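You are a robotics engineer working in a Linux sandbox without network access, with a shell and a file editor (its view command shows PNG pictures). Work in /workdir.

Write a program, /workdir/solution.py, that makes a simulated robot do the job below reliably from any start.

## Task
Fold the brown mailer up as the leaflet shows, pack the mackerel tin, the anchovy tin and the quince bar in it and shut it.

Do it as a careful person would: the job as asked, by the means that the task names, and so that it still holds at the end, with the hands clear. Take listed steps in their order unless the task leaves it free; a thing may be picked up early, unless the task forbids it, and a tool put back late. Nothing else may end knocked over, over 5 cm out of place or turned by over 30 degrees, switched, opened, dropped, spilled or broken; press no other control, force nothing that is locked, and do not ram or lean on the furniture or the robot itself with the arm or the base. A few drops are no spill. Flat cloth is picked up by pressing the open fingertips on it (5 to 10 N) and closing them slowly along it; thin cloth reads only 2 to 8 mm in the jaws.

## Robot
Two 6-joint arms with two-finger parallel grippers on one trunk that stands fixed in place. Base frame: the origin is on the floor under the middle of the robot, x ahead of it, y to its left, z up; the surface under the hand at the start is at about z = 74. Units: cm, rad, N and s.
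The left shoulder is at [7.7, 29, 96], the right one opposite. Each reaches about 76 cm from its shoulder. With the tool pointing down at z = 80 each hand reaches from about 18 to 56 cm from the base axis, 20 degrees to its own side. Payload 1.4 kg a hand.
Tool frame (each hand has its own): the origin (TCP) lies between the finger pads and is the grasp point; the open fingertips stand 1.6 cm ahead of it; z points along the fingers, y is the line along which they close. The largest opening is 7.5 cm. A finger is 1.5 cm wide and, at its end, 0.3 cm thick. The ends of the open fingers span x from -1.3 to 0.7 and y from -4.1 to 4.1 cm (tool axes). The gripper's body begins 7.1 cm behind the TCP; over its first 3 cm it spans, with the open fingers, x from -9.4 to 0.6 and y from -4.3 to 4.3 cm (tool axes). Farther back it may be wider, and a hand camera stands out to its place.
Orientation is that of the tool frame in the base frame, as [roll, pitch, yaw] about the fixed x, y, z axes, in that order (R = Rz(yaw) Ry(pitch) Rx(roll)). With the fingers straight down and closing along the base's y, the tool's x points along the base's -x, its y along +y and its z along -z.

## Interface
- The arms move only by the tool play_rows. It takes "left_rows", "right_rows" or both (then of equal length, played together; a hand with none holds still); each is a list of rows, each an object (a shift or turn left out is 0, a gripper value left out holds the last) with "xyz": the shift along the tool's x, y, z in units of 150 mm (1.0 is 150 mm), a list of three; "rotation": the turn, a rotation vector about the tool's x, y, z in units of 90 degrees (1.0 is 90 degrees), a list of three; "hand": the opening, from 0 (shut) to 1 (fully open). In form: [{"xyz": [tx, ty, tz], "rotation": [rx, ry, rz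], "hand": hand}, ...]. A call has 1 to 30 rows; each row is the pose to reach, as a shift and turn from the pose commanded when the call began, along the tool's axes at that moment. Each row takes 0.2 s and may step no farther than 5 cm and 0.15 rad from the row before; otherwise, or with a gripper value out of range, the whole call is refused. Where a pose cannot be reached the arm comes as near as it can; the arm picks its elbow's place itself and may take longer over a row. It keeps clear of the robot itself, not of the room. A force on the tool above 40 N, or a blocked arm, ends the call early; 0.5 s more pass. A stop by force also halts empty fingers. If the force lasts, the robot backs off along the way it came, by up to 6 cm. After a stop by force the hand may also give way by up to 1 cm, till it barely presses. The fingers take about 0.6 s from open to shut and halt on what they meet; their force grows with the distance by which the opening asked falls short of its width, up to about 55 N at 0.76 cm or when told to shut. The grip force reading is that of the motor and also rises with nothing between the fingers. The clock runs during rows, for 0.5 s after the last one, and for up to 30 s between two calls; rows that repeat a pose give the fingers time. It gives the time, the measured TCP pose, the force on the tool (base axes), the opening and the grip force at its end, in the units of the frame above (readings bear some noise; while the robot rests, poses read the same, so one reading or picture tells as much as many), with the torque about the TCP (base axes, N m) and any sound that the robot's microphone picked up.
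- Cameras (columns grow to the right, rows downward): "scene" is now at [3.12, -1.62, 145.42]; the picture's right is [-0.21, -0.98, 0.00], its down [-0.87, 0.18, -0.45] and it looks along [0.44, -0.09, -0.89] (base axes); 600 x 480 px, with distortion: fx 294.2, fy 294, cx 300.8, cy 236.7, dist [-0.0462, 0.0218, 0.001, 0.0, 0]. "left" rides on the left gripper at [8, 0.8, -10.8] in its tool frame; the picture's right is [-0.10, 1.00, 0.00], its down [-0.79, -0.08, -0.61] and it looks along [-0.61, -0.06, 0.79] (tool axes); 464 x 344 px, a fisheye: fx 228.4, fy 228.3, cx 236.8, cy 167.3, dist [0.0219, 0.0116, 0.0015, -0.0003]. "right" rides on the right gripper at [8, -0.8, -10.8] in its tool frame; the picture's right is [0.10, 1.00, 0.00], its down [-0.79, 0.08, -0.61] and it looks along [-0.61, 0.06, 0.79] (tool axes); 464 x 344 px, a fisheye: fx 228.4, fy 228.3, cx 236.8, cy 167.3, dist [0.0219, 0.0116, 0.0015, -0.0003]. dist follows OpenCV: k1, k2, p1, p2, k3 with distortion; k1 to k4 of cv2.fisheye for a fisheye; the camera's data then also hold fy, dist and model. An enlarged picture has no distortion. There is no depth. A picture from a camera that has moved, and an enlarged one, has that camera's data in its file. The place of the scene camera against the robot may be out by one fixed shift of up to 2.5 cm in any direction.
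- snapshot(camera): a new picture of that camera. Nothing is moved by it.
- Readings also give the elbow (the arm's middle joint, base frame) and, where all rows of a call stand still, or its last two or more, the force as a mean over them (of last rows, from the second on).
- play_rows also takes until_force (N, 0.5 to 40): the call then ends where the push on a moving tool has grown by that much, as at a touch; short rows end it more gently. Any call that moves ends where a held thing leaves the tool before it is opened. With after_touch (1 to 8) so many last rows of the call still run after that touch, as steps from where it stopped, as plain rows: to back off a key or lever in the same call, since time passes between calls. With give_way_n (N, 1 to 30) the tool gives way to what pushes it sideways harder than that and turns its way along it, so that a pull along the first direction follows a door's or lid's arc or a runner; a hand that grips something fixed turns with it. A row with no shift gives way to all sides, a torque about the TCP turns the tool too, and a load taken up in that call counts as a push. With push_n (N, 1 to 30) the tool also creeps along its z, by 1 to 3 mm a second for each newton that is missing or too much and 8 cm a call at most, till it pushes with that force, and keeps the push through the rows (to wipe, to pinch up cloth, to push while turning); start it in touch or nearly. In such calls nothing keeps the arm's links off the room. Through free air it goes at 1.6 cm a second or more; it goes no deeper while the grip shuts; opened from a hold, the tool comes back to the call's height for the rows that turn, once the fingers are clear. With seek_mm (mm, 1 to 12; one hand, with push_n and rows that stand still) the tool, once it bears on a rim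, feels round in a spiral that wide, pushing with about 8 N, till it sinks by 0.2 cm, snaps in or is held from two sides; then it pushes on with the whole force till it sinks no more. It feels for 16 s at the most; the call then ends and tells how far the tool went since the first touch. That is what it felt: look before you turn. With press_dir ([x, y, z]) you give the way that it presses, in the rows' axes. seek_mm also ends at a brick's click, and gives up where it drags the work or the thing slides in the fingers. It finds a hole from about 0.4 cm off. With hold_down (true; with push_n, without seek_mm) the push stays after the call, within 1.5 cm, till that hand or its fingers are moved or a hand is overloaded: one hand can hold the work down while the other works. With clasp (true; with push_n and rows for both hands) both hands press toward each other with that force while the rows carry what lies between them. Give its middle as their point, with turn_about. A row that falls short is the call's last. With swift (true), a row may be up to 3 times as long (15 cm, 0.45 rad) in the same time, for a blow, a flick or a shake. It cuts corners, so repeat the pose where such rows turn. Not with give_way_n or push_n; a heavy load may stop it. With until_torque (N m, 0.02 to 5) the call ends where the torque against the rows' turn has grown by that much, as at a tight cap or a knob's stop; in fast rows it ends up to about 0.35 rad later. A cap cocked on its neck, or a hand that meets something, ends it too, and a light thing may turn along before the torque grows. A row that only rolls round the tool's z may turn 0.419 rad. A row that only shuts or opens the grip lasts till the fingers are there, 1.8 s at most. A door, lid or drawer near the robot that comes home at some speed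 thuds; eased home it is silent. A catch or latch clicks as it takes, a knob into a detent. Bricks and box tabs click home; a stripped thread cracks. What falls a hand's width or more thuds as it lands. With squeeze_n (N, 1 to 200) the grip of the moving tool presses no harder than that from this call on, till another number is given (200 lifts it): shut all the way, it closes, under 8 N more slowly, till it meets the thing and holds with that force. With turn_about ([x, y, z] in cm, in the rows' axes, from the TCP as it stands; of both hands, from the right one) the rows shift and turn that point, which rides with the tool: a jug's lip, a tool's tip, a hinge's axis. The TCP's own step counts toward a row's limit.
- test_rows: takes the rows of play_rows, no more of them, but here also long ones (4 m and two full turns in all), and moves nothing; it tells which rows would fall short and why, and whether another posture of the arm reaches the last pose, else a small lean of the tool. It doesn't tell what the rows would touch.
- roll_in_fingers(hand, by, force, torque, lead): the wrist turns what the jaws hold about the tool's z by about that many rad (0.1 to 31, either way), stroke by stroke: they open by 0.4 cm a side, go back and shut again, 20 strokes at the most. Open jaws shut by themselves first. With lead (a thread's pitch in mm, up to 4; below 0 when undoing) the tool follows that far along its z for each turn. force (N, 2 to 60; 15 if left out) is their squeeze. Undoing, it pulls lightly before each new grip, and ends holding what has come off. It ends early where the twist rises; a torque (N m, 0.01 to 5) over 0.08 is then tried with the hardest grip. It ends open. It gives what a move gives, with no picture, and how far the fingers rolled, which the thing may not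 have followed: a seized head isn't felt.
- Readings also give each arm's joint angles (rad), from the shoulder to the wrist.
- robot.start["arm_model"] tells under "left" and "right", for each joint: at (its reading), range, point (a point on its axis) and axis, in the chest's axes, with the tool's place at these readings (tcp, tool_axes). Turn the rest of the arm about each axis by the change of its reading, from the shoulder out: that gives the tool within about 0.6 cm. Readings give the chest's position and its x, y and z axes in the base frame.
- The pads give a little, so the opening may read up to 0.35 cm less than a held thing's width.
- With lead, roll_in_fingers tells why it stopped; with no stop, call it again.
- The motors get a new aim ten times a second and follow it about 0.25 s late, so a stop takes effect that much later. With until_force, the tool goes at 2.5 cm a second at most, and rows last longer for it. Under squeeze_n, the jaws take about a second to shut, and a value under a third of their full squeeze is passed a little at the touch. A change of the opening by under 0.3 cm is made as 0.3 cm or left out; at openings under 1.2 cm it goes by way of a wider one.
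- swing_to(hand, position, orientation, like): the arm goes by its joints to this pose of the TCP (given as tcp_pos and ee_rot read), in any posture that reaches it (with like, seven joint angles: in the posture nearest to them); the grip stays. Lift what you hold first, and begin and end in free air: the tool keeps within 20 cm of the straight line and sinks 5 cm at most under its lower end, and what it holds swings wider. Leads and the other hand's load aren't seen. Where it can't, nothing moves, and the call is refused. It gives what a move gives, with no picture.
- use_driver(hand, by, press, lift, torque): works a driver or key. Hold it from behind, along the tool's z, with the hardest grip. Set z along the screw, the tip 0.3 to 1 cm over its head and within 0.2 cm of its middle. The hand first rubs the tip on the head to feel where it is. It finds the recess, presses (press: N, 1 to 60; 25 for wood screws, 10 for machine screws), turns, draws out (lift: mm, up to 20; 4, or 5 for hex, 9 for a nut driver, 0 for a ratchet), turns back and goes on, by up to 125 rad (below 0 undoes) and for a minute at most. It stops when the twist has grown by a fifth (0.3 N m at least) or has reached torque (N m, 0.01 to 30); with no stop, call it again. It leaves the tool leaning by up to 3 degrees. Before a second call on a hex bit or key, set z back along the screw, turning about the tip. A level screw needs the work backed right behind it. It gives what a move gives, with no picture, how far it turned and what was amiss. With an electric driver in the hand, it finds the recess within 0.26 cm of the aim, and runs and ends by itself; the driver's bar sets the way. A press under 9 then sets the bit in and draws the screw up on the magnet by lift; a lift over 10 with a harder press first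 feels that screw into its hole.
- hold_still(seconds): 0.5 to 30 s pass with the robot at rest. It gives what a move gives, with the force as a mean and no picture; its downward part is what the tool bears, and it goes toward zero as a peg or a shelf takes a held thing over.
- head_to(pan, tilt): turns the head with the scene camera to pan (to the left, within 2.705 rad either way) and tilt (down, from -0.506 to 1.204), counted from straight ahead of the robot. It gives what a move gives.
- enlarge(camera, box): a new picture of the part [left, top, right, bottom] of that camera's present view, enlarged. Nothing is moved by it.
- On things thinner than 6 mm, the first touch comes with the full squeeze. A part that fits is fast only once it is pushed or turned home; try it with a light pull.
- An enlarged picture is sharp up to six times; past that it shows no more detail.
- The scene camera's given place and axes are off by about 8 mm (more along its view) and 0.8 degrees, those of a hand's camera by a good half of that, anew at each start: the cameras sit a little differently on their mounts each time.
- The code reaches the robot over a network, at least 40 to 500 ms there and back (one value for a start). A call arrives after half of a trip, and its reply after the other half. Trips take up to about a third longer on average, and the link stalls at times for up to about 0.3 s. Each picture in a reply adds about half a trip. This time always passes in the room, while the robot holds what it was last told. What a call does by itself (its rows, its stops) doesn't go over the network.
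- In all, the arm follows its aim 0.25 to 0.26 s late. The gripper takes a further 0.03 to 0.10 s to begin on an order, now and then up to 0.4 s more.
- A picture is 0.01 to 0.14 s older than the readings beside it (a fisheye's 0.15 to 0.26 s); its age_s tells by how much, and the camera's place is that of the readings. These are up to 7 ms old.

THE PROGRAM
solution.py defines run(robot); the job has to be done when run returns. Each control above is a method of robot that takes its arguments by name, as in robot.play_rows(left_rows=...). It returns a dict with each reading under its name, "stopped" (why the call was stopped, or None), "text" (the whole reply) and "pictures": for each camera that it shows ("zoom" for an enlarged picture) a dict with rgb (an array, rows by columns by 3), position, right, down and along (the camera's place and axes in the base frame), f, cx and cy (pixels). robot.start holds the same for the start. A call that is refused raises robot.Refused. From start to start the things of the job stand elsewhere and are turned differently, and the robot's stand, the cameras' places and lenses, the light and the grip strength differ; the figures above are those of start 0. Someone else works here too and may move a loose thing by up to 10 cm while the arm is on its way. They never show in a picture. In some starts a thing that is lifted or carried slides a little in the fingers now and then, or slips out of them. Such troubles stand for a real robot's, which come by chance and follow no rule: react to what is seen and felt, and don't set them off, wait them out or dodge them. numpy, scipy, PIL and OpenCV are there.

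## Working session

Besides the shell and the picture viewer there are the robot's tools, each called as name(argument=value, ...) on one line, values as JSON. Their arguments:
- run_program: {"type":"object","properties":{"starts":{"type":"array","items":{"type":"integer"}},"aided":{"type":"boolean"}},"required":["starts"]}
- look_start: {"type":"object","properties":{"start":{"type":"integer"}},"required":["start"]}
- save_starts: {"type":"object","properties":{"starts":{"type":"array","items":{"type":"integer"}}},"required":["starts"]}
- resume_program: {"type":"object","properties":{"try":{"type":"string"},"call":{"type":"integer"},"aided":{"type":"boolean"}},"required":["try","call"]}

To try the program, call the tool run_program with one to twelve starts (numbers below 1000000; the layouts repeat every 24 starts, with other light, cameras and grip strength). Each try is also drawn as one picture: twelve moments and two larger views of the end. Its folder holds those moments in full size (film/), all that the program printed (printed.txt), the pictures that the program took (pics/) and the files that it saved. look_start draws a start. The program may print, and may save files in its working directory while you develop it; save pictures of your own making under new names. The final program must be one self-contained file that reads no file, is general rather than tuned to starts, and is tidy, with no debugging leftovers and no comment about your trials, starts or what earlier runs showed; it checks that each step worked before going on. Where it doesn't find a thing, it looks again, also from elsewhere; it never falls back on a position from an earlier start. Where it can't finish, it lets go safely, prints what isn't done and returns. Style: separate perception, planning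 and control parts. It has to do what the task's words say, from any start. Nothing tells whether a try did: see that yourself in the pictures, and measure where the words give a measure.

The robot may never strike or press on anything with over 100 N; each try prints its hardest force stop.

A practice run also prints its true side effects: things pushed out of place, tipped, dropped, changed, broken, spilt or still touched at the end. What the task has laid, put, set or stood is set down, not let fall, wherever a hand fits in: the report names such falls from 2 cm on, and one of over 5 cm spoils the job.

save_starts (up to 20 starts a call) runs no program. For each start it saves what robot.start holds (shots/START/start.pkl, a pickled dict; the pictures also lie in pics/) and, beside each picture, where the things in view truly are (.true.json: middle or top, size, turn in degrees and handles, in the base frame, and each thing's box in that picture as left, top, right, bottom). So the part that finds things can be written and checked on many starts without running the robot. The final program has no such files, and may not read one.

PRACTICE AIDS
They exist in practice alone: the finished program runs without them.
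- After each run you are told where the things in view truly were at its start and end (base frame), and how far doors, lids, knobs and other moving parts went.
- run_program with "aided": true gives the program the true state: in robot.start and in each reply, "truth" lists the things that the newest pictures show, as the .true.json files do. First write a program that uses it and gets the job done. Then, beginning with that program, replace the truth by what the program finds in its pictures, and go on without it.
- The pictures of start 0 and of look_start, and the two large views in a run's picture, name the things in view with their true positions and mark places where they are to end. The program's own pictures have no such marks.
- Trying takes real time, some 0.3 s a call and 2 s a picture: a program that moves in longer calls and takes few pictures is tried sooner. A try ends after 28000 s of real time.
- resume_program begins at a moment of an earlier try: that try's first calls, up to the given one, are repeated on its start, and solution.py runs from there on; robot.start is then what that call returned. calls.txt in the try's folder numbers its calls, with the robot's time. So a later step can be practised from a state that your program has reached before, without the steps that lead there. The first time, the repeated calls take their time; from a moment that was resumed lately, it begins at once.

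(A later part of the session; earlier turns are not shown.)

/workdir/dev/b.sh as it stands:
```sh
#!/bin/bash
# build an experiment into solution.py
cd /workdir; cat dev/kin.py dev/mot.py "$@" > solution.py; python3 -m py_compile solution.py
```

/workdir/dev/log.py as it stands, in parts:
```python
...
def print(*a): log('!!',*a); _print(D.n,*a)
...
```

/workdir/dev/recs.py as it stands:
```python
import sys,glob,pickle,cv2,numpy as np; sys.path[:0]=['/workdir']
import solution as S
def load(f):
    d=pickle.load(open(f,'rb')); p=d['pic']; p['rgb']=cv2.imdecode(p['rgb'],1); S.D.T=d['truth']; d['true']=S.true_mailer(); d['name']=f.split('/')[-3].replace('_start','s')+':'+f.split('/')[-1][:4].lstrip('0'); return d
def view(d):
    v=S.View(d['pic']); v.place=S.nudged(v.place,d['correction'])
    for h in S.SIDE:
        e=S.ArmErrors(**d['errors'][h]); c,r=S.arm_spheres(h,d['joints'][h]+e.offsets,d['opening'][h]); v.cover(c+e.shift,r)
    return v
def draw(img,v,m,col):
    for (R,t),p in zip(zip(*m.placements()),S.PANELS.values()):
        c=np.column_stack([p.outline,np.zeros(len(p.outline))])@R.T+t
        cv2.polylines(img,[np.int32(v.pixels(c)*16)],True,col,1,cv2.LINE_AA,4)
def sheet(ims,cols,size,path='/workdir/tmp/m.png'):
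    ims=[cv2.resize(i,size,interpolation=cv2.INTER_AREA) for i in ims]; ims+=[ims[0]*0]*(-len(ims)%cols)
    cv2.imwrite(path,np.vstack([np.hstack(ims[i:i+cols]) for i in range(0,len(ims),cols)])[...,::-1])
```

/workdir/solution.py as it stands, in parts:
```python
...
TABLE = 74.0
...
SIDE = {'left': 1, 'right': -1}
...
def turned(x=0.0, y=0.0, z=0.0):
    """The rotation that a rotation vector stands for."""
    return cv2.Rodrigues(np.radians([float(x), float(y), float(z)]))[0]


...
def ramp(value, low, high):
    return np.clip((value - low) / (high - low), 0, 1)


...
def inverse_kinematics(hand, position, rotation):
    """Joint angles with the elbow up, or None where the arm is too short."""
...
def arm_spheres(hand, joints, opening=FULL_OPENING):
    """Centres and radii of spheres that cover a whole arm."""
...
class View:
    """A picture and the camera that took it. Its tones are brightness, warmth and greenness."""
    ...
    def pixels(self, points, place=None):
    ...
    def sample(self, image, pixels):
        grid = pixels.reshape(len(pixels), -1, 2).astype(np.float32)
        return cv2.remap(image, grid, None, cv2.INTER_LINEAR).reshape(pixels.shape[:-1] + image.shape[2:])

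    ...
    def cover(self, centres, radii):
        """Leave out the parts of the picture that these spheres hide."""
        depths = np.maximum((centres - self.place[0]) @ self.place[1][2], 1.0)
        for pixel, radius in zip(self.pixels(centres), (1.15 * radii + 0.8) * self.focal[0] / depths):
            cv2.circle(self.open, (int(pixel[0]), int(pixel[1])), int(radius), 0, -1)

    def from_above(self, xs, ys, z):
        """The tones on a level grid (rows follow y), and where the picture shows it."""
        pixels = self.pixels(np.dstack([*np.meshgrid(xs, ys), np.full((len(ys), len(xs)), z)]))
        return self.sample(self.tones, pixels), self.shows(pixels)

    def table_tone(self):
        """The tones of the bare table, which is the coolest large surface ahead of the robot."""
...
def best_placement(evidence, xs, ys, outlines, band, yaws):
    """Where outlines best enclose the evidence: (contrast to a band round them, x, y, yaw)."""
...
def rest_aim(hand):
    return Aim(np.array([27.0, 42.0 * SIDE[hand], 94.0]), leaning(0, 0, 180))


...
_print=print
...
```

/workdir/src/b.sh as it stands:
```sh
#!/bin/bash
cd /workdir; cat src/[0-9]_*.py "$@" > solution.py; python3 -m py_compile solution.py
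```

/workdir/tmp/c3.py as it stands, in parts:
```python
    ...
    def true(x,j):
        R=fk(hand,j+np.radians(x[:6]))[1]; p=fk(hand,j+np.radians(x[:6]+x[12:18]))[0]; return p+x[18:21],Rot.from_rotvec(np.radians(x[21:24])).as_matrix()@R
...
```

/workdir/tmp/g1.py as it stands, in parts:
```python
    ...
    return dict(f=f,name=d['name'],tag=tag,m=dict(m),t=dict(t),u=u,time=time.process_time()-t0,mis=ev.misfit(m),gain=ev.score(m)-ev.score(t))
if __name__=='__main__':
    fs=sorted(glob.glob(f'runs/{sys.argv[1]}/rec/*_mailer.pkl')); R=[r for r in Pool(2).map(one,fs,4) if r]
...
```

```bash
cd /workdir && ls runs | tail -20; for s in 32 38 36 43 45 52 35 39; do echo "--- $s"; grep -n "right_wall\|turn_side_over\|^== lock the right\|^== lift the left" runs/089_start$s/log.txt | head -11 | cut -c1-150; done
```

```text
086_start55
086_start61
086_start66
087_start50
088_start24
088_start25
088_start27
088_start30
089_start32
089_start35
089_start36
089_start38
089_start39
089_start41
089_start43
089_start44
089_start45
089_start46
089_start52
089_start53
--- 32
110:== lock the right wall (call 206, 343s)
111:207 right_wall0 |r 10.4,3.0,8.6 w5.98 
112:208 right_wall1 |r 10.6,2.7,6.6 w5.98 
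113:209 right_wall2 B=92 |r 10.7,0.1,5.2 d0.4,-1.0,-0.4 w2.89 
114:210 right_wall3 B=80 |r 10.3,1.3,9.9 d0.0,-0.3,-0.5 w4.49 
115:211 turn_side_over0 |r 20.9,-1.4,0.5 |l -3.7,-6.4,3.4 w0.24 
116:212 turn_side_over1 ro=88 rt=6 ri=5 |r 10.2,-1.2,9.9 
117:213 turn_side_over2 rbe=91 rt=26 ri=13 |r 7.7,-1.6,9.9 d-1.0,-0.5,0.7 w1.5 |l -3.3,-6.5,3.5 w0.24 
118:214 turn_side_over3 rbe=97 rt=72 ri=26 |r 5.2,-1.6,6.2 d0.7,-0.6,-0.5 w6.63 |l -3.6,-6.4,3.4 w0.24 
139:235 right_wall0 box 40.2,1.2,-90 z0.2 t2 |l -10.8,1.8,7.9 w4.42 
140:236 right_wall1 |l -10.9,1.4,6.3 d-0.5,-0.3,-0.1 w4.42 
--- 38
134:== lock the right wall (call 241, 398s)
135:242 right_wall0 |r 10.0,2.8,8.7 w6.36 
136:243 right_wall1 |r 10.3,2.5,6.5 w6.36 
137:244 right_wall2 B=91 rbe=91 |r 10.2,-0.1,5.0 d0.2,-1.0,-0.6 w2.84 
138:245 right_wall3 B=80 rbe=88 |r 9.9,1.2,9.9 d-0.0,-0.4,-0.5 w4.44 
139:246 turn_side_over0 |r 20.7,-1.2,0.4 d0.4,0.0,-0.6 |l -4.1,-6.5,3.5 w0.22 
140:247 turn_side_over1 ro=88 rt=6 ri=5 |r 9.9,-1.1,9.9 
141:248 turn_side_over2 rbe=91 rt=26 ri=13 |r 7.5,-1.7,9.8 d-1.0,-0.6,0.6 w1.5 |l -3.7,-6.5,3.6 w0.22 
142:249 turn_side_over3 rbe=97 rt=72 ri=26 |r 4.8,-1.7,6.1 d0.5,-0.6,-0.5 w6.62 |l -4.0,-6.4,3.5 w0.22 
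163:270 right_wall0 |l -10.9,2.2,8.2 w4.52 
164:271 right_wall1 |l -11.0,1.7,6.2 w4.52 
--- 36
148:== lock the right wall (call 293, 448s)
149:294 right_wall0 |r 10.5,3.2,8.7 w6.28 
150:295 right_wall1 rbe=90 |r 10.7,2.7,6.7 w6.28 
151:296 right_wall2 B=92 |r 10.7,0.9,5.7 w2.9 
152:297 right_wall3 B=88 rbe=88 |r 10.7,1.7,9.7 d0.0,-0.2,-0.6 w4.49 
153:298 turn_side_over0 |r 21.2,-1.1,0.5 |l -3.4,-6.4,3.3 w0.21 
154:299 turn_side_over1 ro=88 rt=6 ri=5 |r 10.6,-0.9,9.9 
155:300 turn_side_over2 rt=27 ri=13 |r 8.1,-1.5,10.0 d-1.1,-0.6,0.7 w1.52 |l -3.0,-6.5,3.4 w0.21 
156:301 turn_side_over3 rt=91 |r 5.6,-1.5,5.8 d0.6,-0.7,-0.8 w6.65 |l -3.4,-6.4,3.3 w0.21 
173:== lift the left wall (call 318, 521s)
184:330 turn_side_over0 |l -20.9,-0.9,0.3 d-0.0,-0.2,-0.7 |r 3.5,-6.4,3.4 w0.23 
--- 43
132:== lock the right wall (call 228, 406s)
133:229 right_wall0 |r 10.9,2.9,8.4 w6.06 
134:230 right_wall1 |r 11.1,2.7,6.7 w6.06 
135:231 right_wall2 B=92 rbe=94 |r 11.0,0.8,5.6 w2.91 
136:232 right_wall3 B=88 rbe=89 |r 10.7,1.2,9.9 d-0.1,-0.4,-0.5 w4.5 
137:233 turn_side_over0 |r 21.3,-1.4,0.4 d0.1,-0.1,-0.6 |l -3.3,-6.3,3.6 w0.25 
138:234 turn_side_over1 ro=88 rt=6 ri=5 |r 10.6,-1.2,9.9 
139:235 turn_side_over2 ro=90 rt=25 ri=13 |r 8.1,-1.7,10.0 d-1.1,-0.6,0.8 w1.5 |l -2.9,-6.5,3.6 w0.25 
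140:236 turn_side_over3 rt=89 |r 5.7,-1.7,5.9 d0.6,-0.7,-0.8 w6.65 |l -3.3,-6.3,3.6 w0.25 
157:== lift the left wall (call 253, 484s)
168:265 turn_side_over0 |l -20.7,-1.2,0.3 d-0.1,-0.4,-0.7 |r 4.0,-6.4,3.6 w0.25 
--- 45
123:== lock the right wall (call 217, 343s)
124:218 right_wall0 |r 10.2,3.1,8.5 w6.04 
125:219 right_wall1 |r 10.4,2.6,6.6 w6.04 
126:220 right_wall2 B=92 |r 10.4,0.7,5.4 w2.91 
127:221 right_wall3 B=87 |r 10.2,1.5,9.8 d0.1,-0.5,-0.6 w4.5 
128:222 turn_side_over0 |r 20.9,-0.8,0.5 d0.3,-0.1,-0.5 |l -3.7,-6.4,3.5 w0.22 
129:223 turn_side_over1 ro=89 rt=6 ri=5 |r 10.1,-0.7,9.9 
130:224 turn_side_over2 rt=26 ri=13 |r 7.7,-1.4,10.0 d-0.9,-0.6,0.7 w1.49 |l -3.3,-6.6,3.5 w0.22 
131:225 turn_side_over3 rt=88 |r 5.2,-1.5,5.9 d0.7,-0.7,-0.8 w6.63 |l -3.7,-6.4,3.4 w0.22 
143:== lift the left wall (call 237, 395s)
154:249 turn_side_over0 |l -21.9,-1.1,0.3 d-0.6,-0.1,-0.7 |r 3.2,-6.3,3.5 w0.25 
--- 52
128:== lock the right wall (call 256, 404s)
129:257 right_wall0 |r 10.6,2.9,8.8 d0.1,0.4,0.5 w6.05 
130:258 right_wall1 |r 10.8,2.6,6.7 w6.05 
131:259 right_wall2 B=92 rbe=94 |r 10.7,0.5,5.5 w2.9 
132:260 right_wall3 B=86 rbe=89 |r 10.5,1.2,10.0 w4.49 
133:261 turn_side_over0 |r 21.2,-1.3,0.5 |l -3.4,-6.5,3.5 w0.23 
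134:262 turn_side_over1 ro=88 rt=6 ri=5 |r 10.4,-1.1,10.0 
135:263 turn_side_over2 rt=26 ri=13 |r 8.0,-1.6,9.9 d-0.9,-0.5,0.7 w1.5 |l -3.1,-6.6,3.6 w0.23 
136:264 turn_side_over3 rt=87 |r 5.4,-1.6,6.0 d0.6,-0.6,-0.6 w6.65 |l -3.4,-6.4,3.5 w0.23 
153:== lift the left wall (call 281, 480s)
164:293 turn_side_over0 |l -21.0,-1.1,0.4 d-0.1,-0.2,-0.6 |r 3.6,-6.4,3.4 w0.23 
--- 35
130:== lock the right wall (call 237, 414s)
131:238 right_wall0 |r 10.6,2.9,8.6 w6.18 
132:239 right_wall1 |r 10.8,2.7,6.6 w6.18 
133:240 right_wall2 B=92 rbe=94 |r 10.6,0.7,5.5 w2.91 
134:241 right_wall3 B=87 rbe=89 |r 10.4,1.1,9.9 d-0.1,-0.6,-0.4 w4.51 
135:242 turn_side_over0 |r 21.3,-1.1,0.6 d0.5,0.0,-0.4 |l -3.3,-6.4,3.5 w0.26 
136:243 turn_side_over1 ro=87 rt=6 ri=5 |r 10.5,-1.1,10.0 
137:244 turn_side_over2 ro=90 rt=25 ri=13 |r 7.7,-1.5,10.3 d-1.2,-0.5,1.1 w1.5 |l -2.9,-6.4,3.6 d0.6,-0.2,0.2 w0.26 
138:245 turn_side_over3 rt=89 |r 5.5,-1.6,6.0 d0.7,-0.7,-0.7 w6.66 |l -3.3,-6.3,3.5 w0.26 
150:== lift the left wall (call 257, 471s)
161:269 turn_side_over0 |l -21.4,-1.3,0.2 d-0.6,-0.1,-0.8 |r 3.3,-6.6,3.7 w0.26 
--- 39
126:== lock the right wall (call 241, 370s)
127:242 right_wall0 |r 10.8,2.8,8.6 w6.01 
128:243 right_wall1 |r 10.9,2.7,6.6 w6.01 
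129:244 right_wall2 B=92 rbe=91 |r 10.9,0.5,5.5 w2.83 
130:245 right_wall3 B=85 rbe=88 |r 10.6,1.3,10.0 w4.43 
131:246 turn_side_over0 |r 21.3,-1.0,0.4 d0.2,-0.1,-0.6 |l -3.1,-6.4,3.5 w0.23 
132:247 turn_side_over1 ro=88 rt=6 ri=5 |r 10.6,-1.0,10.0 
133:248 turn_side_over2 ro=90 rt=26 ri=13 |r 8.0,-1.4,10.1 d-1.1,-0.5,0.9 w1.5 |l -2.8,-6.5,3.6 w0.23 
134:249 turn_side_over3 rt=88 |r 5.5,-1.5,6.0 d0.6,-0.6,-0.7 w6.66 |l -3.1,-6.4,3.5 w0.23 
151:== lift the left wall (call 266, 442s)
162:278 turn_side_over0 |l -21.1,-1.1,0.4 d-0.3,-0.2,-0.6 |r 3.7,-6.4,3.6 w0.23 
```

```bash
cd /workdir && cat dev/loc.py; wc -l dev/*.py
```

```text
"""python3 dev/loc.py seed [err=.3] [from=step_words] [to=step words] [film=az,el,scale] [only=regex]: job in the local sim, log in tmp/L<seed>.txt"""
import sys,time,glob,re; sys.path[:0]=['/workdir','/workdir/dev']
import sim,solution as S
seed=int(sys.argv[1]); o=dict(a.split('=') for a in sys.argv[2:]); err=float(o.get('err',.3)); D=S.D
S.go_local(); D.noise=err/.3; D.rng=S.np.random.default_rng(seed); D.out=open(f'/workdir/tmp/L{seed}.txt','w'); D.ckdir=f'/workdir/tmp/ck{seed}'; D.until=o.get('to','').replace('_',' '); t=time.time()
S._print=lambda *a:print(seed,*[str(x)[:130] for x in a],flush=True)
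if 'film' in o: az,el,sc=map(float,o['film'].split(',')); D.film=dict(az=az,el=el,scale=sc,size=(300,240))
if 'from' in o: job=S.resume(None,glob.glob(f"{D.ckdir}/*{o['from']}*")[0]); r=job.arms.robot
else: r=sim.Robot(seed,err=err); S.keep(r.start); job=S.Job(r)
if 'mu' in o:
    for n in('tip','mid'):
        for k in(1,-1): r.m.geom(f'left {n}{k}').friction[0]=float(o['mu'])
if 'stiff' in o: r.len[r.N.index('flap')]=float(o['stiff'])
if 'off' in o: job.arms.errors['left'].shift=job.arms.errors['left'].shift+S.np.array(eval(o['off']))
if 'once' in o: S.Job.achieve.__globals__['_achieve'].__defaults__=((),1)
try: job.carry_out()
except S.Done: pass
print(seed,f'{r.d.time:.0f}s worst {r.worst:.0f}',S.changes(S.true_mailer(),{n:{'top':80,'ner':99}.get(n[-3:],90) for n in S.CREASES}))
if D.film:
    tags=[l for l in open(D.out.name) if l[0].isdigit()]; r.frames=[f for f,l in zip(r.frames,tags) if re.search(o.get('only',''),l)][:12]; r.film(cols=4)
    6 dev/e1.py
    4 dev/e2.py
   18 dev/e3.py
   28 dev/e4.py
   13 dev/e5.py
   21 dev/ed.py
  105 dev/kin.py
   20 dev/loc.py
  118 dev/log.py
   36 dev/mock.py
   23 dev/model.py
   12 dev/mont.py
   93 dev/mot.py
   16 dev/recs.py
  125 dev/s1.py
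   24 dev/s2.py
   38 dev/s3.py
   73 dev/s4.py
  181 dev/sim.py
   65 dev/util.py
   42 dev/view.py
 1061 total
```

```bash
cd /workdir && cat tmp/h3.py; cat tmp/h2.py; dev/lg 089_start53 55 130 | head -50; dev/lg 089_start41 55 200 | grep -n "good\|!!" | head -20
```

```text
from recs import *
from solution import *
ims=[]
for a in sys.argv[1:]:
    s,n=a.split(':'); f=[f for f in sorted(glob.glob(f'runs/089_start{s}/rec/*_good.pkl')) if int(f[-13:-9])>=int(n)][0]
    d=load(f); g=[x for x in GOODS if x.name==d['good']][0]; h=d['hand']
    if h: v=View(d['pic']); mount=mount_of(v,*d['read'][h]); v.place=hand_camera_place(ArmErrors(**d['errors'][h]),d['joints'][h],mount)
    else: v=view(d)
    im=np.ascontiguousarray(d['pic']['rgb']); t=d['truth'].get(g.name)
    for p,c in ((d['found'],(255,0,0)),(t and [*t['centre'][:2],t['yaw']],(0,255,0))):
        if p is None: continue
        o=np.array([(1,1,0),(-1,1,0),(-1,-1,0),(1,-1,0)])*(g.length/2,g.width/2,0)@turned(z=p[2]).T+(p[0],p[1],74+g.height)
        cv2.polylines(im,[np.int32(v.pixels(o))],True,c,2)
    cv2.putText(im,d['name'],(10,25),0,.8,(255,255,0),2); ims.append(im)
sheet(ims,3,(400,310))
from recs import *
from solution import *
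for f in sorted(glob.glob('runs/08[568]_*/rec/*_good.pkl')):
    d=load(f)
    if not d['hand']: continue
    g=[x for x in GOODS if x.name==d['good']][0]
    v=View(d['pic']); h=d['hand']; mount=mount_of(v,*d['read'][h]); v.place=hand_camera_place(ArmErrors(**d['errors'][h]),d['joints'][h],mount)
    a=locate_glaring_good(v,g,d['near'])
    if a is not None or d['found'] is None: S._print(d['name'],g.name,d['found'],a,d['near'],d['truth'][g.name]['centre'])
68 approach0 box 39.7,-11.9,-98 m:59.6,15.2,1.0,-54 a:41.6,21.6,0.9,-57 q:48.9,-50.0,0.9,161 |l -37.5,-5.8,9.7
   good a left err -0.2,0.8,-3.0
   good a left err -0.1,0.7,-3.0
75 carry0 a:41.0,21.7,2.0,-58 |l -34.3,-3.7,1.4 d-0.1,-0.7,-0.9 w4.62
76 carry1 a:48.1,40.5,2.8,17 |l -54.1,0.7,2.3 w4.62
77 set_down0 a:47.7,40.5,0.9,17 |l -54.1,0.2,0.4 d0.5,-0.5,0.1 w4.61
78 set_down1 |l -54.2,0.3,2.5 d0.3,-0.4,-0.8 w5.51
79 set_down2 |l -53.8,-0.7,9.4 d0.2,-0.2,-0.7 w5.51
   seen y=-11.0
   good m None err -0.2,0.7,2.0
   good q None err 0.7,0.8,-1.0
   good m left err -0.1,0.5,0.0
90 straddle0 |l -30.3,16.1,2.5 d-0.2,0.3,0.8
   good m left err 0.2,-1.6,0.0
93 approach0 |l -31.6,13.7,10.1 d-0.5,0.3,0.7
   good m left err -0.2,0.1,0.0
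95 straddle0 |l -29.8,16.0,2.4 d-0.1,0.2,0.7
   good m left err 0.5,-1.6,0.0
98 grasp1 |l -29.9,15.9,1.0 d-0.2,0.1,0.7 w6.61
99 grasp2 |l -29.8,16.1,0.9 d-0.1,0.3,0.6 w5.37
100 carry0 m:58.9,15.5,2.7,-54 |l -30.0,15.0,2.7 d-0.2,-0.7,-1.6 w5.37
101 carry1 m:38.3,48.9,4.4,32 |l -61.7,-9.8,3.7 d0.4,-0.3,-0.7 w5.37
102 set_down0 m:38.2,48.8,1.0,32 |l -61.7,-9.9,0.3 d0.5,-0.5,-0.0 w5.39
103 set_down1 |l -61.8,-9.6,2.7 d0.3,-0.2,-0.7 w6.27
104 set_down2 |l -61.0,-10.6,9.5 d0.3,-0.2,-0.6 w6.27
   seen y=-11.0
   good q None err 0.7,0.8,-1.0
113 slide_blank0 |l -14.3,3.7,2.7 d0.1,0.3,0.9 |r 19.7,3.5,2.4 d0.1,0.3,0.6
114 slide_blank1 |l -14.9,2.8,0.6 d-0.5,-0.6,0.3 |r 19.7,2.5,0.3 d0.1,-0.7,0.0
115 slide_blank2 box 36.5,6.9,-97 |l -18.3,1.9,0.4 d0.0,0.7,0.1 |r 14.9,0.4,0.5 d-0.8,0.0,0.2
116 slide_blank3 |l -18.0,0.8,4.7 d0.2,-0.5,-0.6 |r 16.0,0.1,4.8 d0.2,-0.3,-0.5
   good q None err 0.5,0.8,-1.0
126 slide_blank0 |l -14.1,-3.6,2.1 |r 5.3,16.1,2.6 d-0.4,0.2,0.8
127 slide_blank1 |l -14.2,-4.4,0.3 d-0.1,-0.6,0.0 |r 6.1,15.3,0.7 d0.3,-0.6,0.4
128 slide_blank2 box 38.6,9.4,-150 |l -16.3,0.4,0.6 |r 8.3,11.0,0.5 d-0.8,-0.1,0.2
129 slide_blank3 |l -16.4,-0.0,4.6 d0.2,-0.2,-0.7 |r 9.4,11.5,4.7 d0.2,0.5,-0.6
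   seen y=10.1
   good q None err 0.5,0.8,-1.0
2:   good a left err -0.0,-0.2,4.0
3:   good a left err 0.1,-0.1,4.0
9:   good m None err -0.1,-1.0,-4.0
10:   good a None err 0.2,-0.9,-2.0
15:   good m None err -0.1,-1.0,-4.0
16:   good a None err 0.2,-0.9,-2.0
21:   good m None err -0.1,-1.0,-4.0
22:   good a None err 0.2,-0.9,-2.0
27:   good m None err -0.1,-1.0,-4.0
28:   good a None err 0.2,-0.9,-2.0
```

```bash
cd /workdir && src/b.sh dev/log.py && cat > tmp/v1.py <<'E'
from recs import *
import json
ims=[]
for s in (41,44,53,46):
    fs=sorted(glob.glob(f'runs/089_start{s}/pics/*_scene.png'))
    f=fs[len(fs)//2] if s!=44 else fs[3]
    print(f,len(fs)); ims.append(cv2.imread(f)[...,::-1])
sheet(ims,2,(600,480))
E
./py tmp/v1.py; ls runs/089_start53/pics | head -8; cat runs/089_start53/pics/$(ls runs/089_start53/pics | grep json | head -1) | head -c 600
```

```text
runs/089_start41/pics/137_scene.png 34
runs/089_start44/pics/071_scene.png 37
runs/089_start53/pics/162_scene.png 41
runs/089_start46/pics/375_scene.png 90
000_left.json
000_left.png
000_right.json
000_right.png
000_scene.json
000_scene.png
004_scene.json
004_scene.png
{"position": [18.91, 5.07, 106.1], "right": [0.0993, 0.9951, -0.0058], "down": [0.7881, -0.075, 0.6109], "along": [0.6075, -0.0652, -0.7916], "f": 228.4, "cx": 236.8, "cy": 167.3, "fy": 228.3, "dist": [0.0219, 0.0116, 0.0015, -0.0003], "model": "fisheye", "age_s": 0.19}
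```

View /workdir/tmp/m.png

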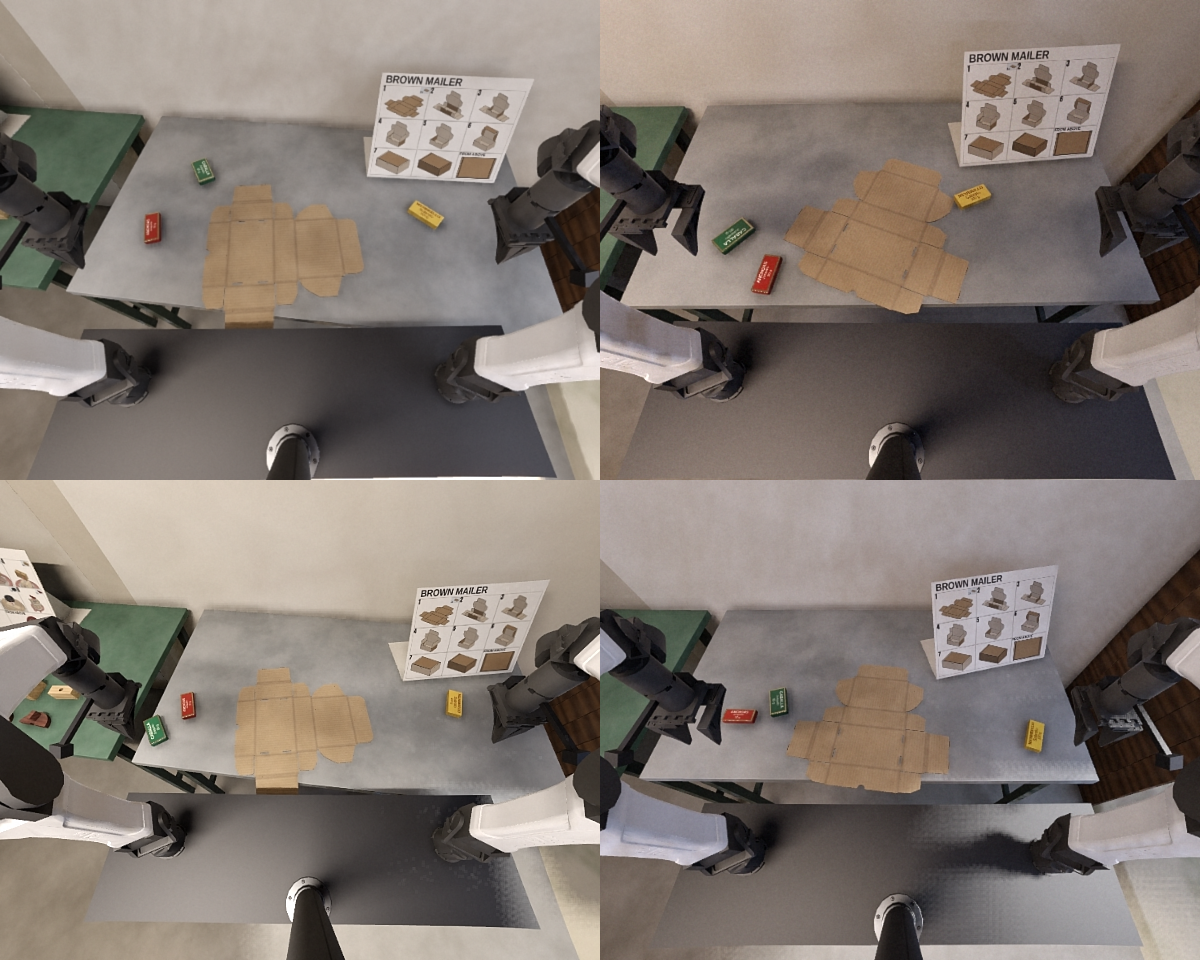

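```bash
cd /workdir && cat > tmp/v2.py <<'E'
from recs import *
from solution import *
import json
def pic(f):
    p=json.load(open(f[:-3]+'json')); p['rgb']=cv2.imread(f)[...,::-1]; return p
if __name__=='__main__':
    ims=[]
    for r in sorted(glob.glob('runs/08[5689]_*'))[::-1][:20]:
        f=sorted(glob.glob(r+'/pics/*_scene.png'))[1]; p=pic(f); v=View(p)
        xs,ys=np.arange(105,15,-.5),np.arange(100,-100,-.5)
        px=v.pixels(np.dstack([*np.meshgrid(xs,ys,indexing='ij'),np.full((len(xs),len(ys)),74.)]))
        im=v.sample(np.ascontiguousarray(p['rgb']),px)
        for y in (-50,0,50): cv2.line(im,(200-2*y,170),(200-2*y,180),(255,0,0))
        cv2.putText(im,r[-2:],(5,20),0,.6,(255,0,0),2); ims.append(im)
    sheet(ims,4,(300,135))
E
./py tmp/v2.py; python3 -c "
import json,glob
for t in json.load(open(glob.glob('/workdir/shots/5/pics/*scene.true.json')[0])): print(t['name'],end='; ')
" 2>&1 | cut -c1-900
```

```text
Traceback (most recent call last):
  File "<string>", line 3, in <module>
    for t in json.load(open(glob.glob('/workdir/shots/5/pics/*scene.true.json')[0])): print(t['name'],end='; ')
                                                                                            ~^^^^^^^^
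TypeError: string indices must be integers, not 'str'
```

View /workdir/tmp/m.png

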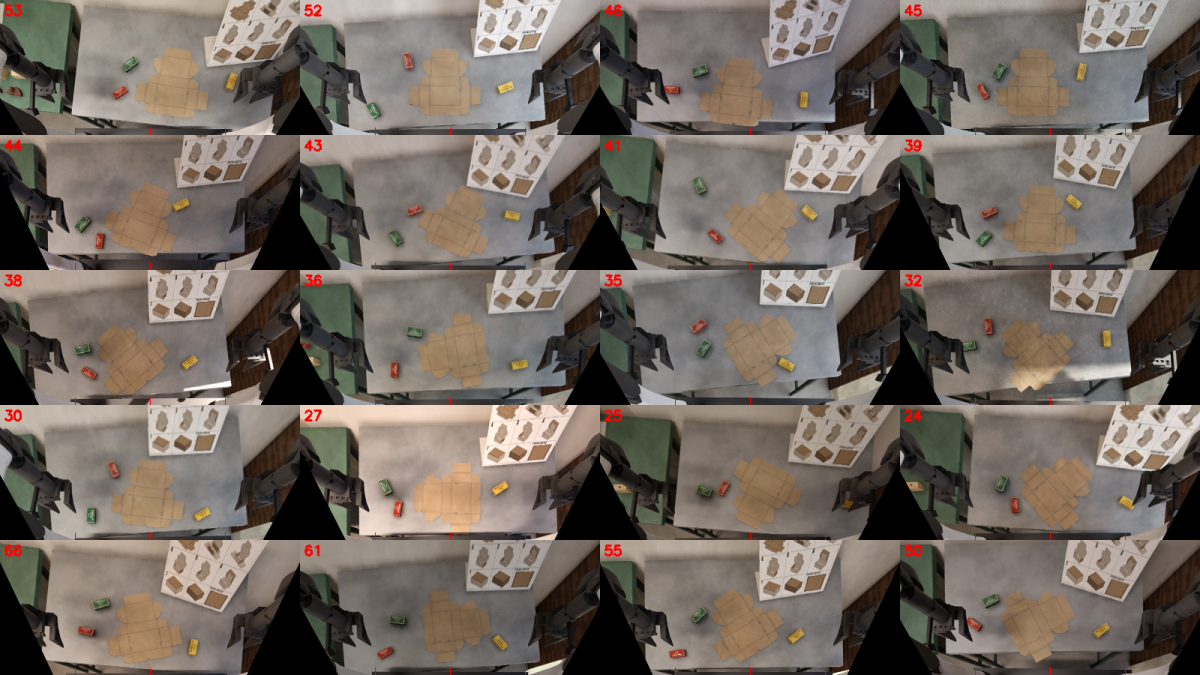

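```bash
cd /workdir && cp -r src tmp/src089 && cat > tmp/v3.py <<'E'
from recs import *
from solution import *
import json,time
def pic(f):
    p=json.load(open(f[:-3]+'json')); p['rgb']=cv2.imread(f)[...,::-1]; return p
HALF=np.array([35.,65.])
def locate_table(view):
    xs, ys = np.arange(10, 120, 0.5), np.arange(-100, 100, 0.5)
    tones, shown = view.from_above(xs, ys, TABLE)
    bright, warm, green = (tones - view.table_tone()).transpose(2, 0, 1)
    evidence = np.where(shown, ramp(bright, -0.7, -0.4) * ramp(abs(warm), 0.3, 0.05) * ramp(abs(green), 0.08, 0.03), 0.5)
    return best_placement(evidence, xs, ys, [np.array([(1, 1), (-1, 1), (-1, -1), (1, -1)])*HALF], 2.0, range(-15, 16))
ims=[]
for r in sorted(glob.glob('runs/08[5689]_*'))[::-1][:20]:
    f=sorted(glob.glob(r+'/pics/*_scene.png'))[1]; p=pic(f); v=View(p)
    for h in SIDE: a=rest_aim(h); v.cover(*arm_spheres(h,inverse_kinematics(h,a.position,a.rotation)))
    t=time.time(); c,x,y,yaw=locate_table(v); S._print(r[-2:],round(c,2),x,y,yaw,round(time.time()-t,1),end=' | ')
    xs,ys=np.arange(105,15,-.5),np.arange(100,-100,-.5)
    px=v.pixels(np.dstack([*np.meshgrid(xs,ys,indexing='ij'),np.full((len(xs),len(ys)),74.)]))
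    im=v.sample(np.ascontiguousarray(p['rgb']),px)
    o=(np.array([(1, 1), (-1, 1), (-1, -1), (1, -1)])*HALF)@turned(z=yaw)[:2,:2].T+(x,y)
    cv2.polylines(im,[np.int32(np.column_stack([200-2*o[:,1],210-2*o[:,0]]))],True,(255,0,0))
    cv2.putText(im,r[-2:],(5,20),0,.6,(255,0,0),2); ims.append(im)
sheet(ims,4,(300,135))
E
./py tmp/v3.py
```

```text
53 0.44 84.5 -35.0 0 0.2 | 52 0.39 84.5 -35.0 0 0.2 | 46 0.38 84.5 -35.0 0 0.2 | 45 0.35 84.5 -35.0 0 0.2 | 44 0.36 84.5 34.5 0 0.2 | 43 0.36 84.5 34.5 0 0.2 | 41 0.42 84.5 -35.0 0 0.2 | 39 0.32 84.5 34.5 0 0.2 | 38 0.37 84.5 34.5 0 0.2 | 36 0.36 84.5 34.5 0 0.2 | 35 0.35 84.5 34.5 0 0.2 | 32 0.3 84.5 34.5 0 0.2 | 30 0.37 84.5 34.5 0 0.2 | 27 0.45 84.5 34.5 0 0.2 | 25 0.45 84.5 -35.0 0 0.2 | 24 0.43 84.5 -35.0 0 0.2 | 66 0.45 84.5 -35.0 0 0.2 | 61 0.37 84.5 34.5 0 0.2 | 55 0.39 84.5 -35.0 0 0.2 | 50 0.36 84.5 5.5 0 0.2 | 
```

View /workdir/tmp/m.png

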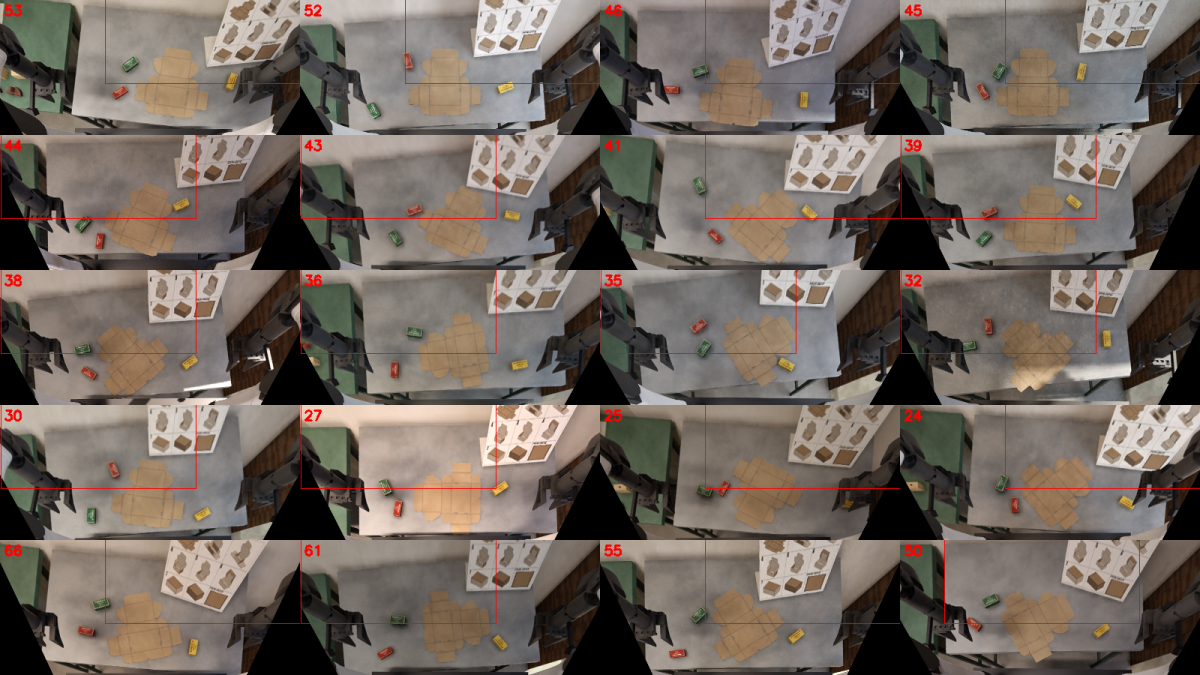

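```bash
cd /workdir && python3 - <<'E'
s=open('tmp/v3.py').read()
s=s.replace("np.where(shown, ramp(bright, -0.7, -0.4) * ramp(abs(warm), 0.3, 0.05) * ramp(abs(green), 0.08, 0.03), 0.5)","shown * (ramp(bright, -0.7, -0.4) * ramp(abs(warm), 0.3, 0.05) * ramp(abs(green), 0.08, 0.03) - 0.5)")
open('tmp/v3.py','w').write(s)
E
./py tmp/v3.py
```

```text
53 0.31 56.5 -16.0 -6 0.2 | 52 0.24 54.0 2.5 0 0.2 | 46 0.17 58.5 9.0 0 0.2 | 45 0.16 55.0 3.0 0 0.2 | 44 0.2 60.5 4.0 1 0.2 | 43 0.25 53.5 -4.5 0 0.2 | 41 0.22 55.5 -4.0 -6 0.2 | 39 0.23 54.0 11.0 0 0.2 | 38 0.17 57.0 14.0 4 0.2 | 36 0.17 60.0 -8.0 3 0.2 | 35 0.27 55.5 7.5 -2 0.2 | 32 0.17 51.0 15.0 -10 0.2 | 30 0.23 55.5 3.0 4 0.2 | 27 0.27 55.0 -4.0 1 0.2 | 25 0.35 54.5 -16.5 -4 0.2 | 24 0.21 55.0 -11.5 0 0.2 | 66 0.26 54.5 4.0 -4 0.2 | 61 0.26 54.5 8.0 4 0.2 | 55 0.25 52.5 5.0 0 0.2 | 50 0.25 65.0 5.0 1 0.2 | 
```

View /workdir/tmp/m.png

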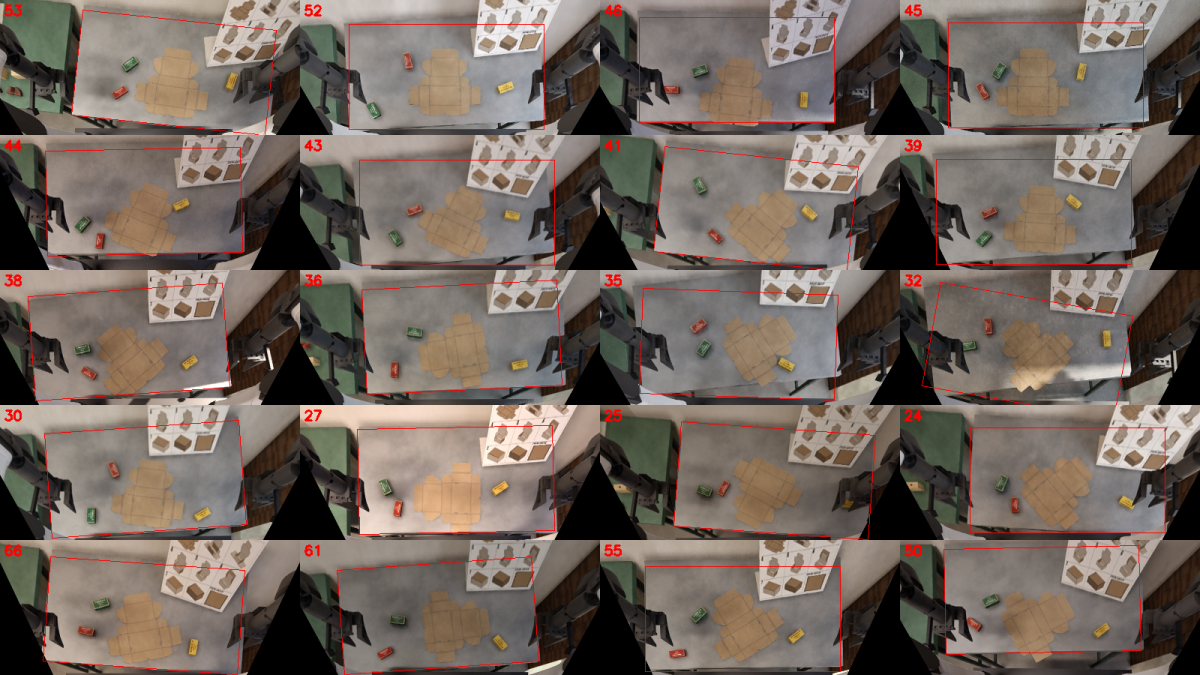

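```bash
cd /workdir && python3 - <<'E'
s=open('tmp/v3.py').read()
a=s.index("    bright, warm"); b=s.index("ims=[]")
s=s[:a]+'''    steps = np.linalg.norm(np.dstack(np.gradient(tones * (1, 2, 3), axis=(0, 1))), axis=2)
    evidence = ramp(steps, 0.02, 0.1) * cv2.erode(np.uint8(shown), np.ones((5, 5)))
    corners = np.array([(1, 1), (-1, 1), (-1, -1), (1, -1)])
    strips = [[a * (HALF + 0.3), b * (HALF + 0.3), b * (HALF - 0.3), a * (HALF - 0.3)] for a, b in zip(corners, np.roll(corners, 1, axis=0))]
    return best_placement(evidence, xs, ys, strips, 3.0, range(-15, 16))
'''+s[b:]
open('tmp/v3.py','w').write(s)
E
./py tmp/v3.py
```

```text
53 0.23 56.5 -16.0 -6 0.2 | 52 0.19 54.0 10.5 0 0.2 | 46 0.16 59.0 10.5 0 0.2 | 45 0.15 57.0 2.5 2 0.2 | 44 0.17 61.5 4.0 1 0.2 | 43 0.2 56.5 -2.5 5 0.2 | 41 0.17 56.5 4.0 -6 0.2 | 39 0.21 59.5 10.5 4 0.2 | 38 0.18 56.0 14.5 5 0.2 | 36 0.28 60.5 -7.5 2 0.2 | 35 0.21 55.0 -9.5 -1 0.2 | 32 0.14 63.0 14.0 6 0.2 | 30 0.22 54.5 3.0 5 0.2 | 27 0.22 55.0 45.0 0 0.2 | 25 0.25 59.0 41.0 -5 0.2 | 24 0.21 56.5 -11.5 -3 0.2 | 66 0.19 55.5 13.0 -5 0.2 | 61 0.2 54.0 8.0 4 0.2 | 55 0.18 55.0 4.5 1 0.2 | 50 0.19 65.5 5.0 1 0.2 | 
```

View /workdir/tmp/m.png

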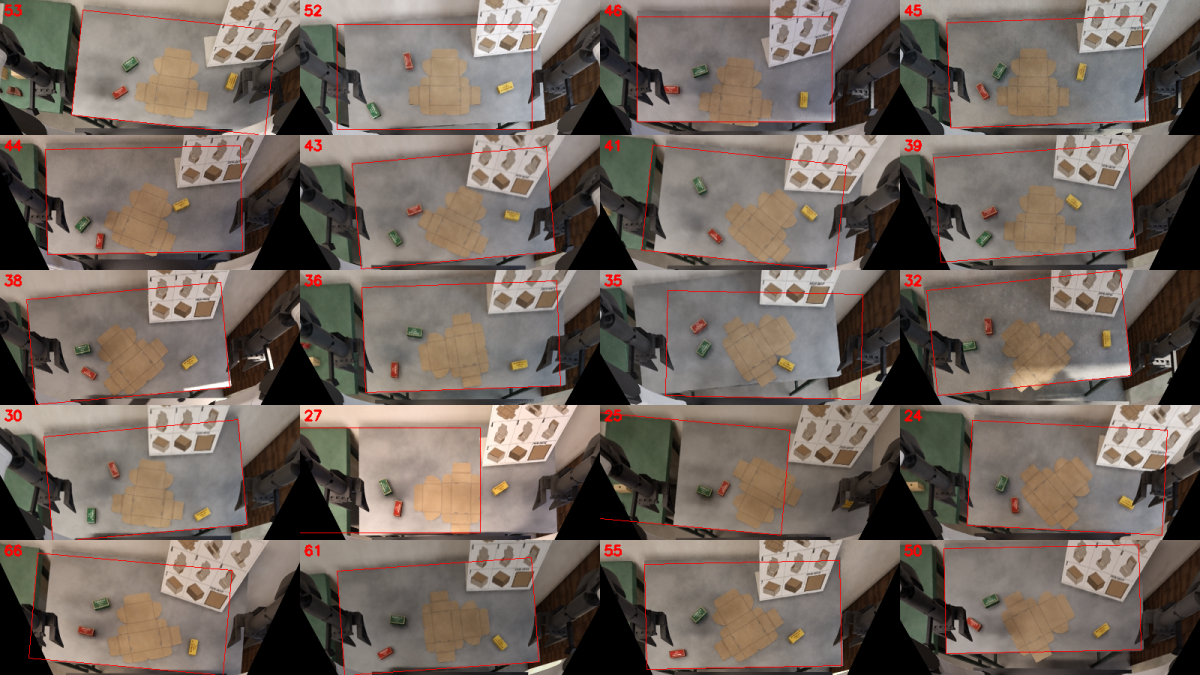

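```bash
cd /workdir && python3 - <<'E'
s=open('tmp/v3.py').read()
a=s.index("    tones, shown ="); b=s.index("    corners =")
s=s[:a]+'''    (inner, shown), (outer, outer_shown) = (view.from_above(xs + k * np.sign(xs - 55), ys + k * np.sign(ys), TABLE) for k in (-0.8, 0.8))
    bright, warm, green = (inner - view.table_tone()).transpose(2, 0, 1)
    bare = ramp(bright, -0.6, -0.3) * ramp(abs(warm), 0.3, 0.05) * ramp(abs(green), 0.08, 0.03)
    evidence = bare * ramp(np.linalg.norm((inner - outer) * (1, 2, 3), axis=2), 0.04, 0.2) * shown * outer_shown * (xs > 23)
'''+s[b:]
s=s.replace("[::-1][:20]","[::-1][:24]")
open('tmp/v3.py','w').write(s)
E
./py tmp/v3.py
```

```text
53 0.22 56.5 -16.0 -6 0.2 | 52 0.2 57.5 4.0 2 0.2 | 46 0.22 59.0 9.0 0 0.3 | 45 0.11 59.0 1.0 0 0.2 | 44 0.24 61.5 3.5 1 0.3 | 43 0.17 57.0 -2.0 4 0.2 | 41 0.15 56.0 -4.0 -6 0.2 | 39 0.26 59.5 10.5 4 0.2 | 38 0.2 56.5 14.5 5 0.3 | 36 0.28 60.5 -7.5 2 0.2 | 35 0.21 63.0 7.5 5 0.3 | 32 0.16 63.0 14.0 6 0.3 | 30 0.18 56.0 3.5 4 0.3 | 27 0.18 59.0 -4.5 0 0.2 | 25 0.21 54.5 -16.5 -5 0.2 | 24 0.15 57.0 -12.0 -3 0.2 | 66 0.11 61.5 3.0 -2 0.2 | 61 0.16 54.5 8.0 5 0.2 | 55 0.18 61.0 4.5 1 0.2 | 50 0.26 65.5 4.5 1 0.2 | 47 0.2 58.5 -0.5 2 0.2 | 40 0.23 60.0 5.5 -1 0.2 | 33 0.3 62.0 -2.0 -3 0.2 | 29 0.2 61.0 -16.0 -7 0.2 | 
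```

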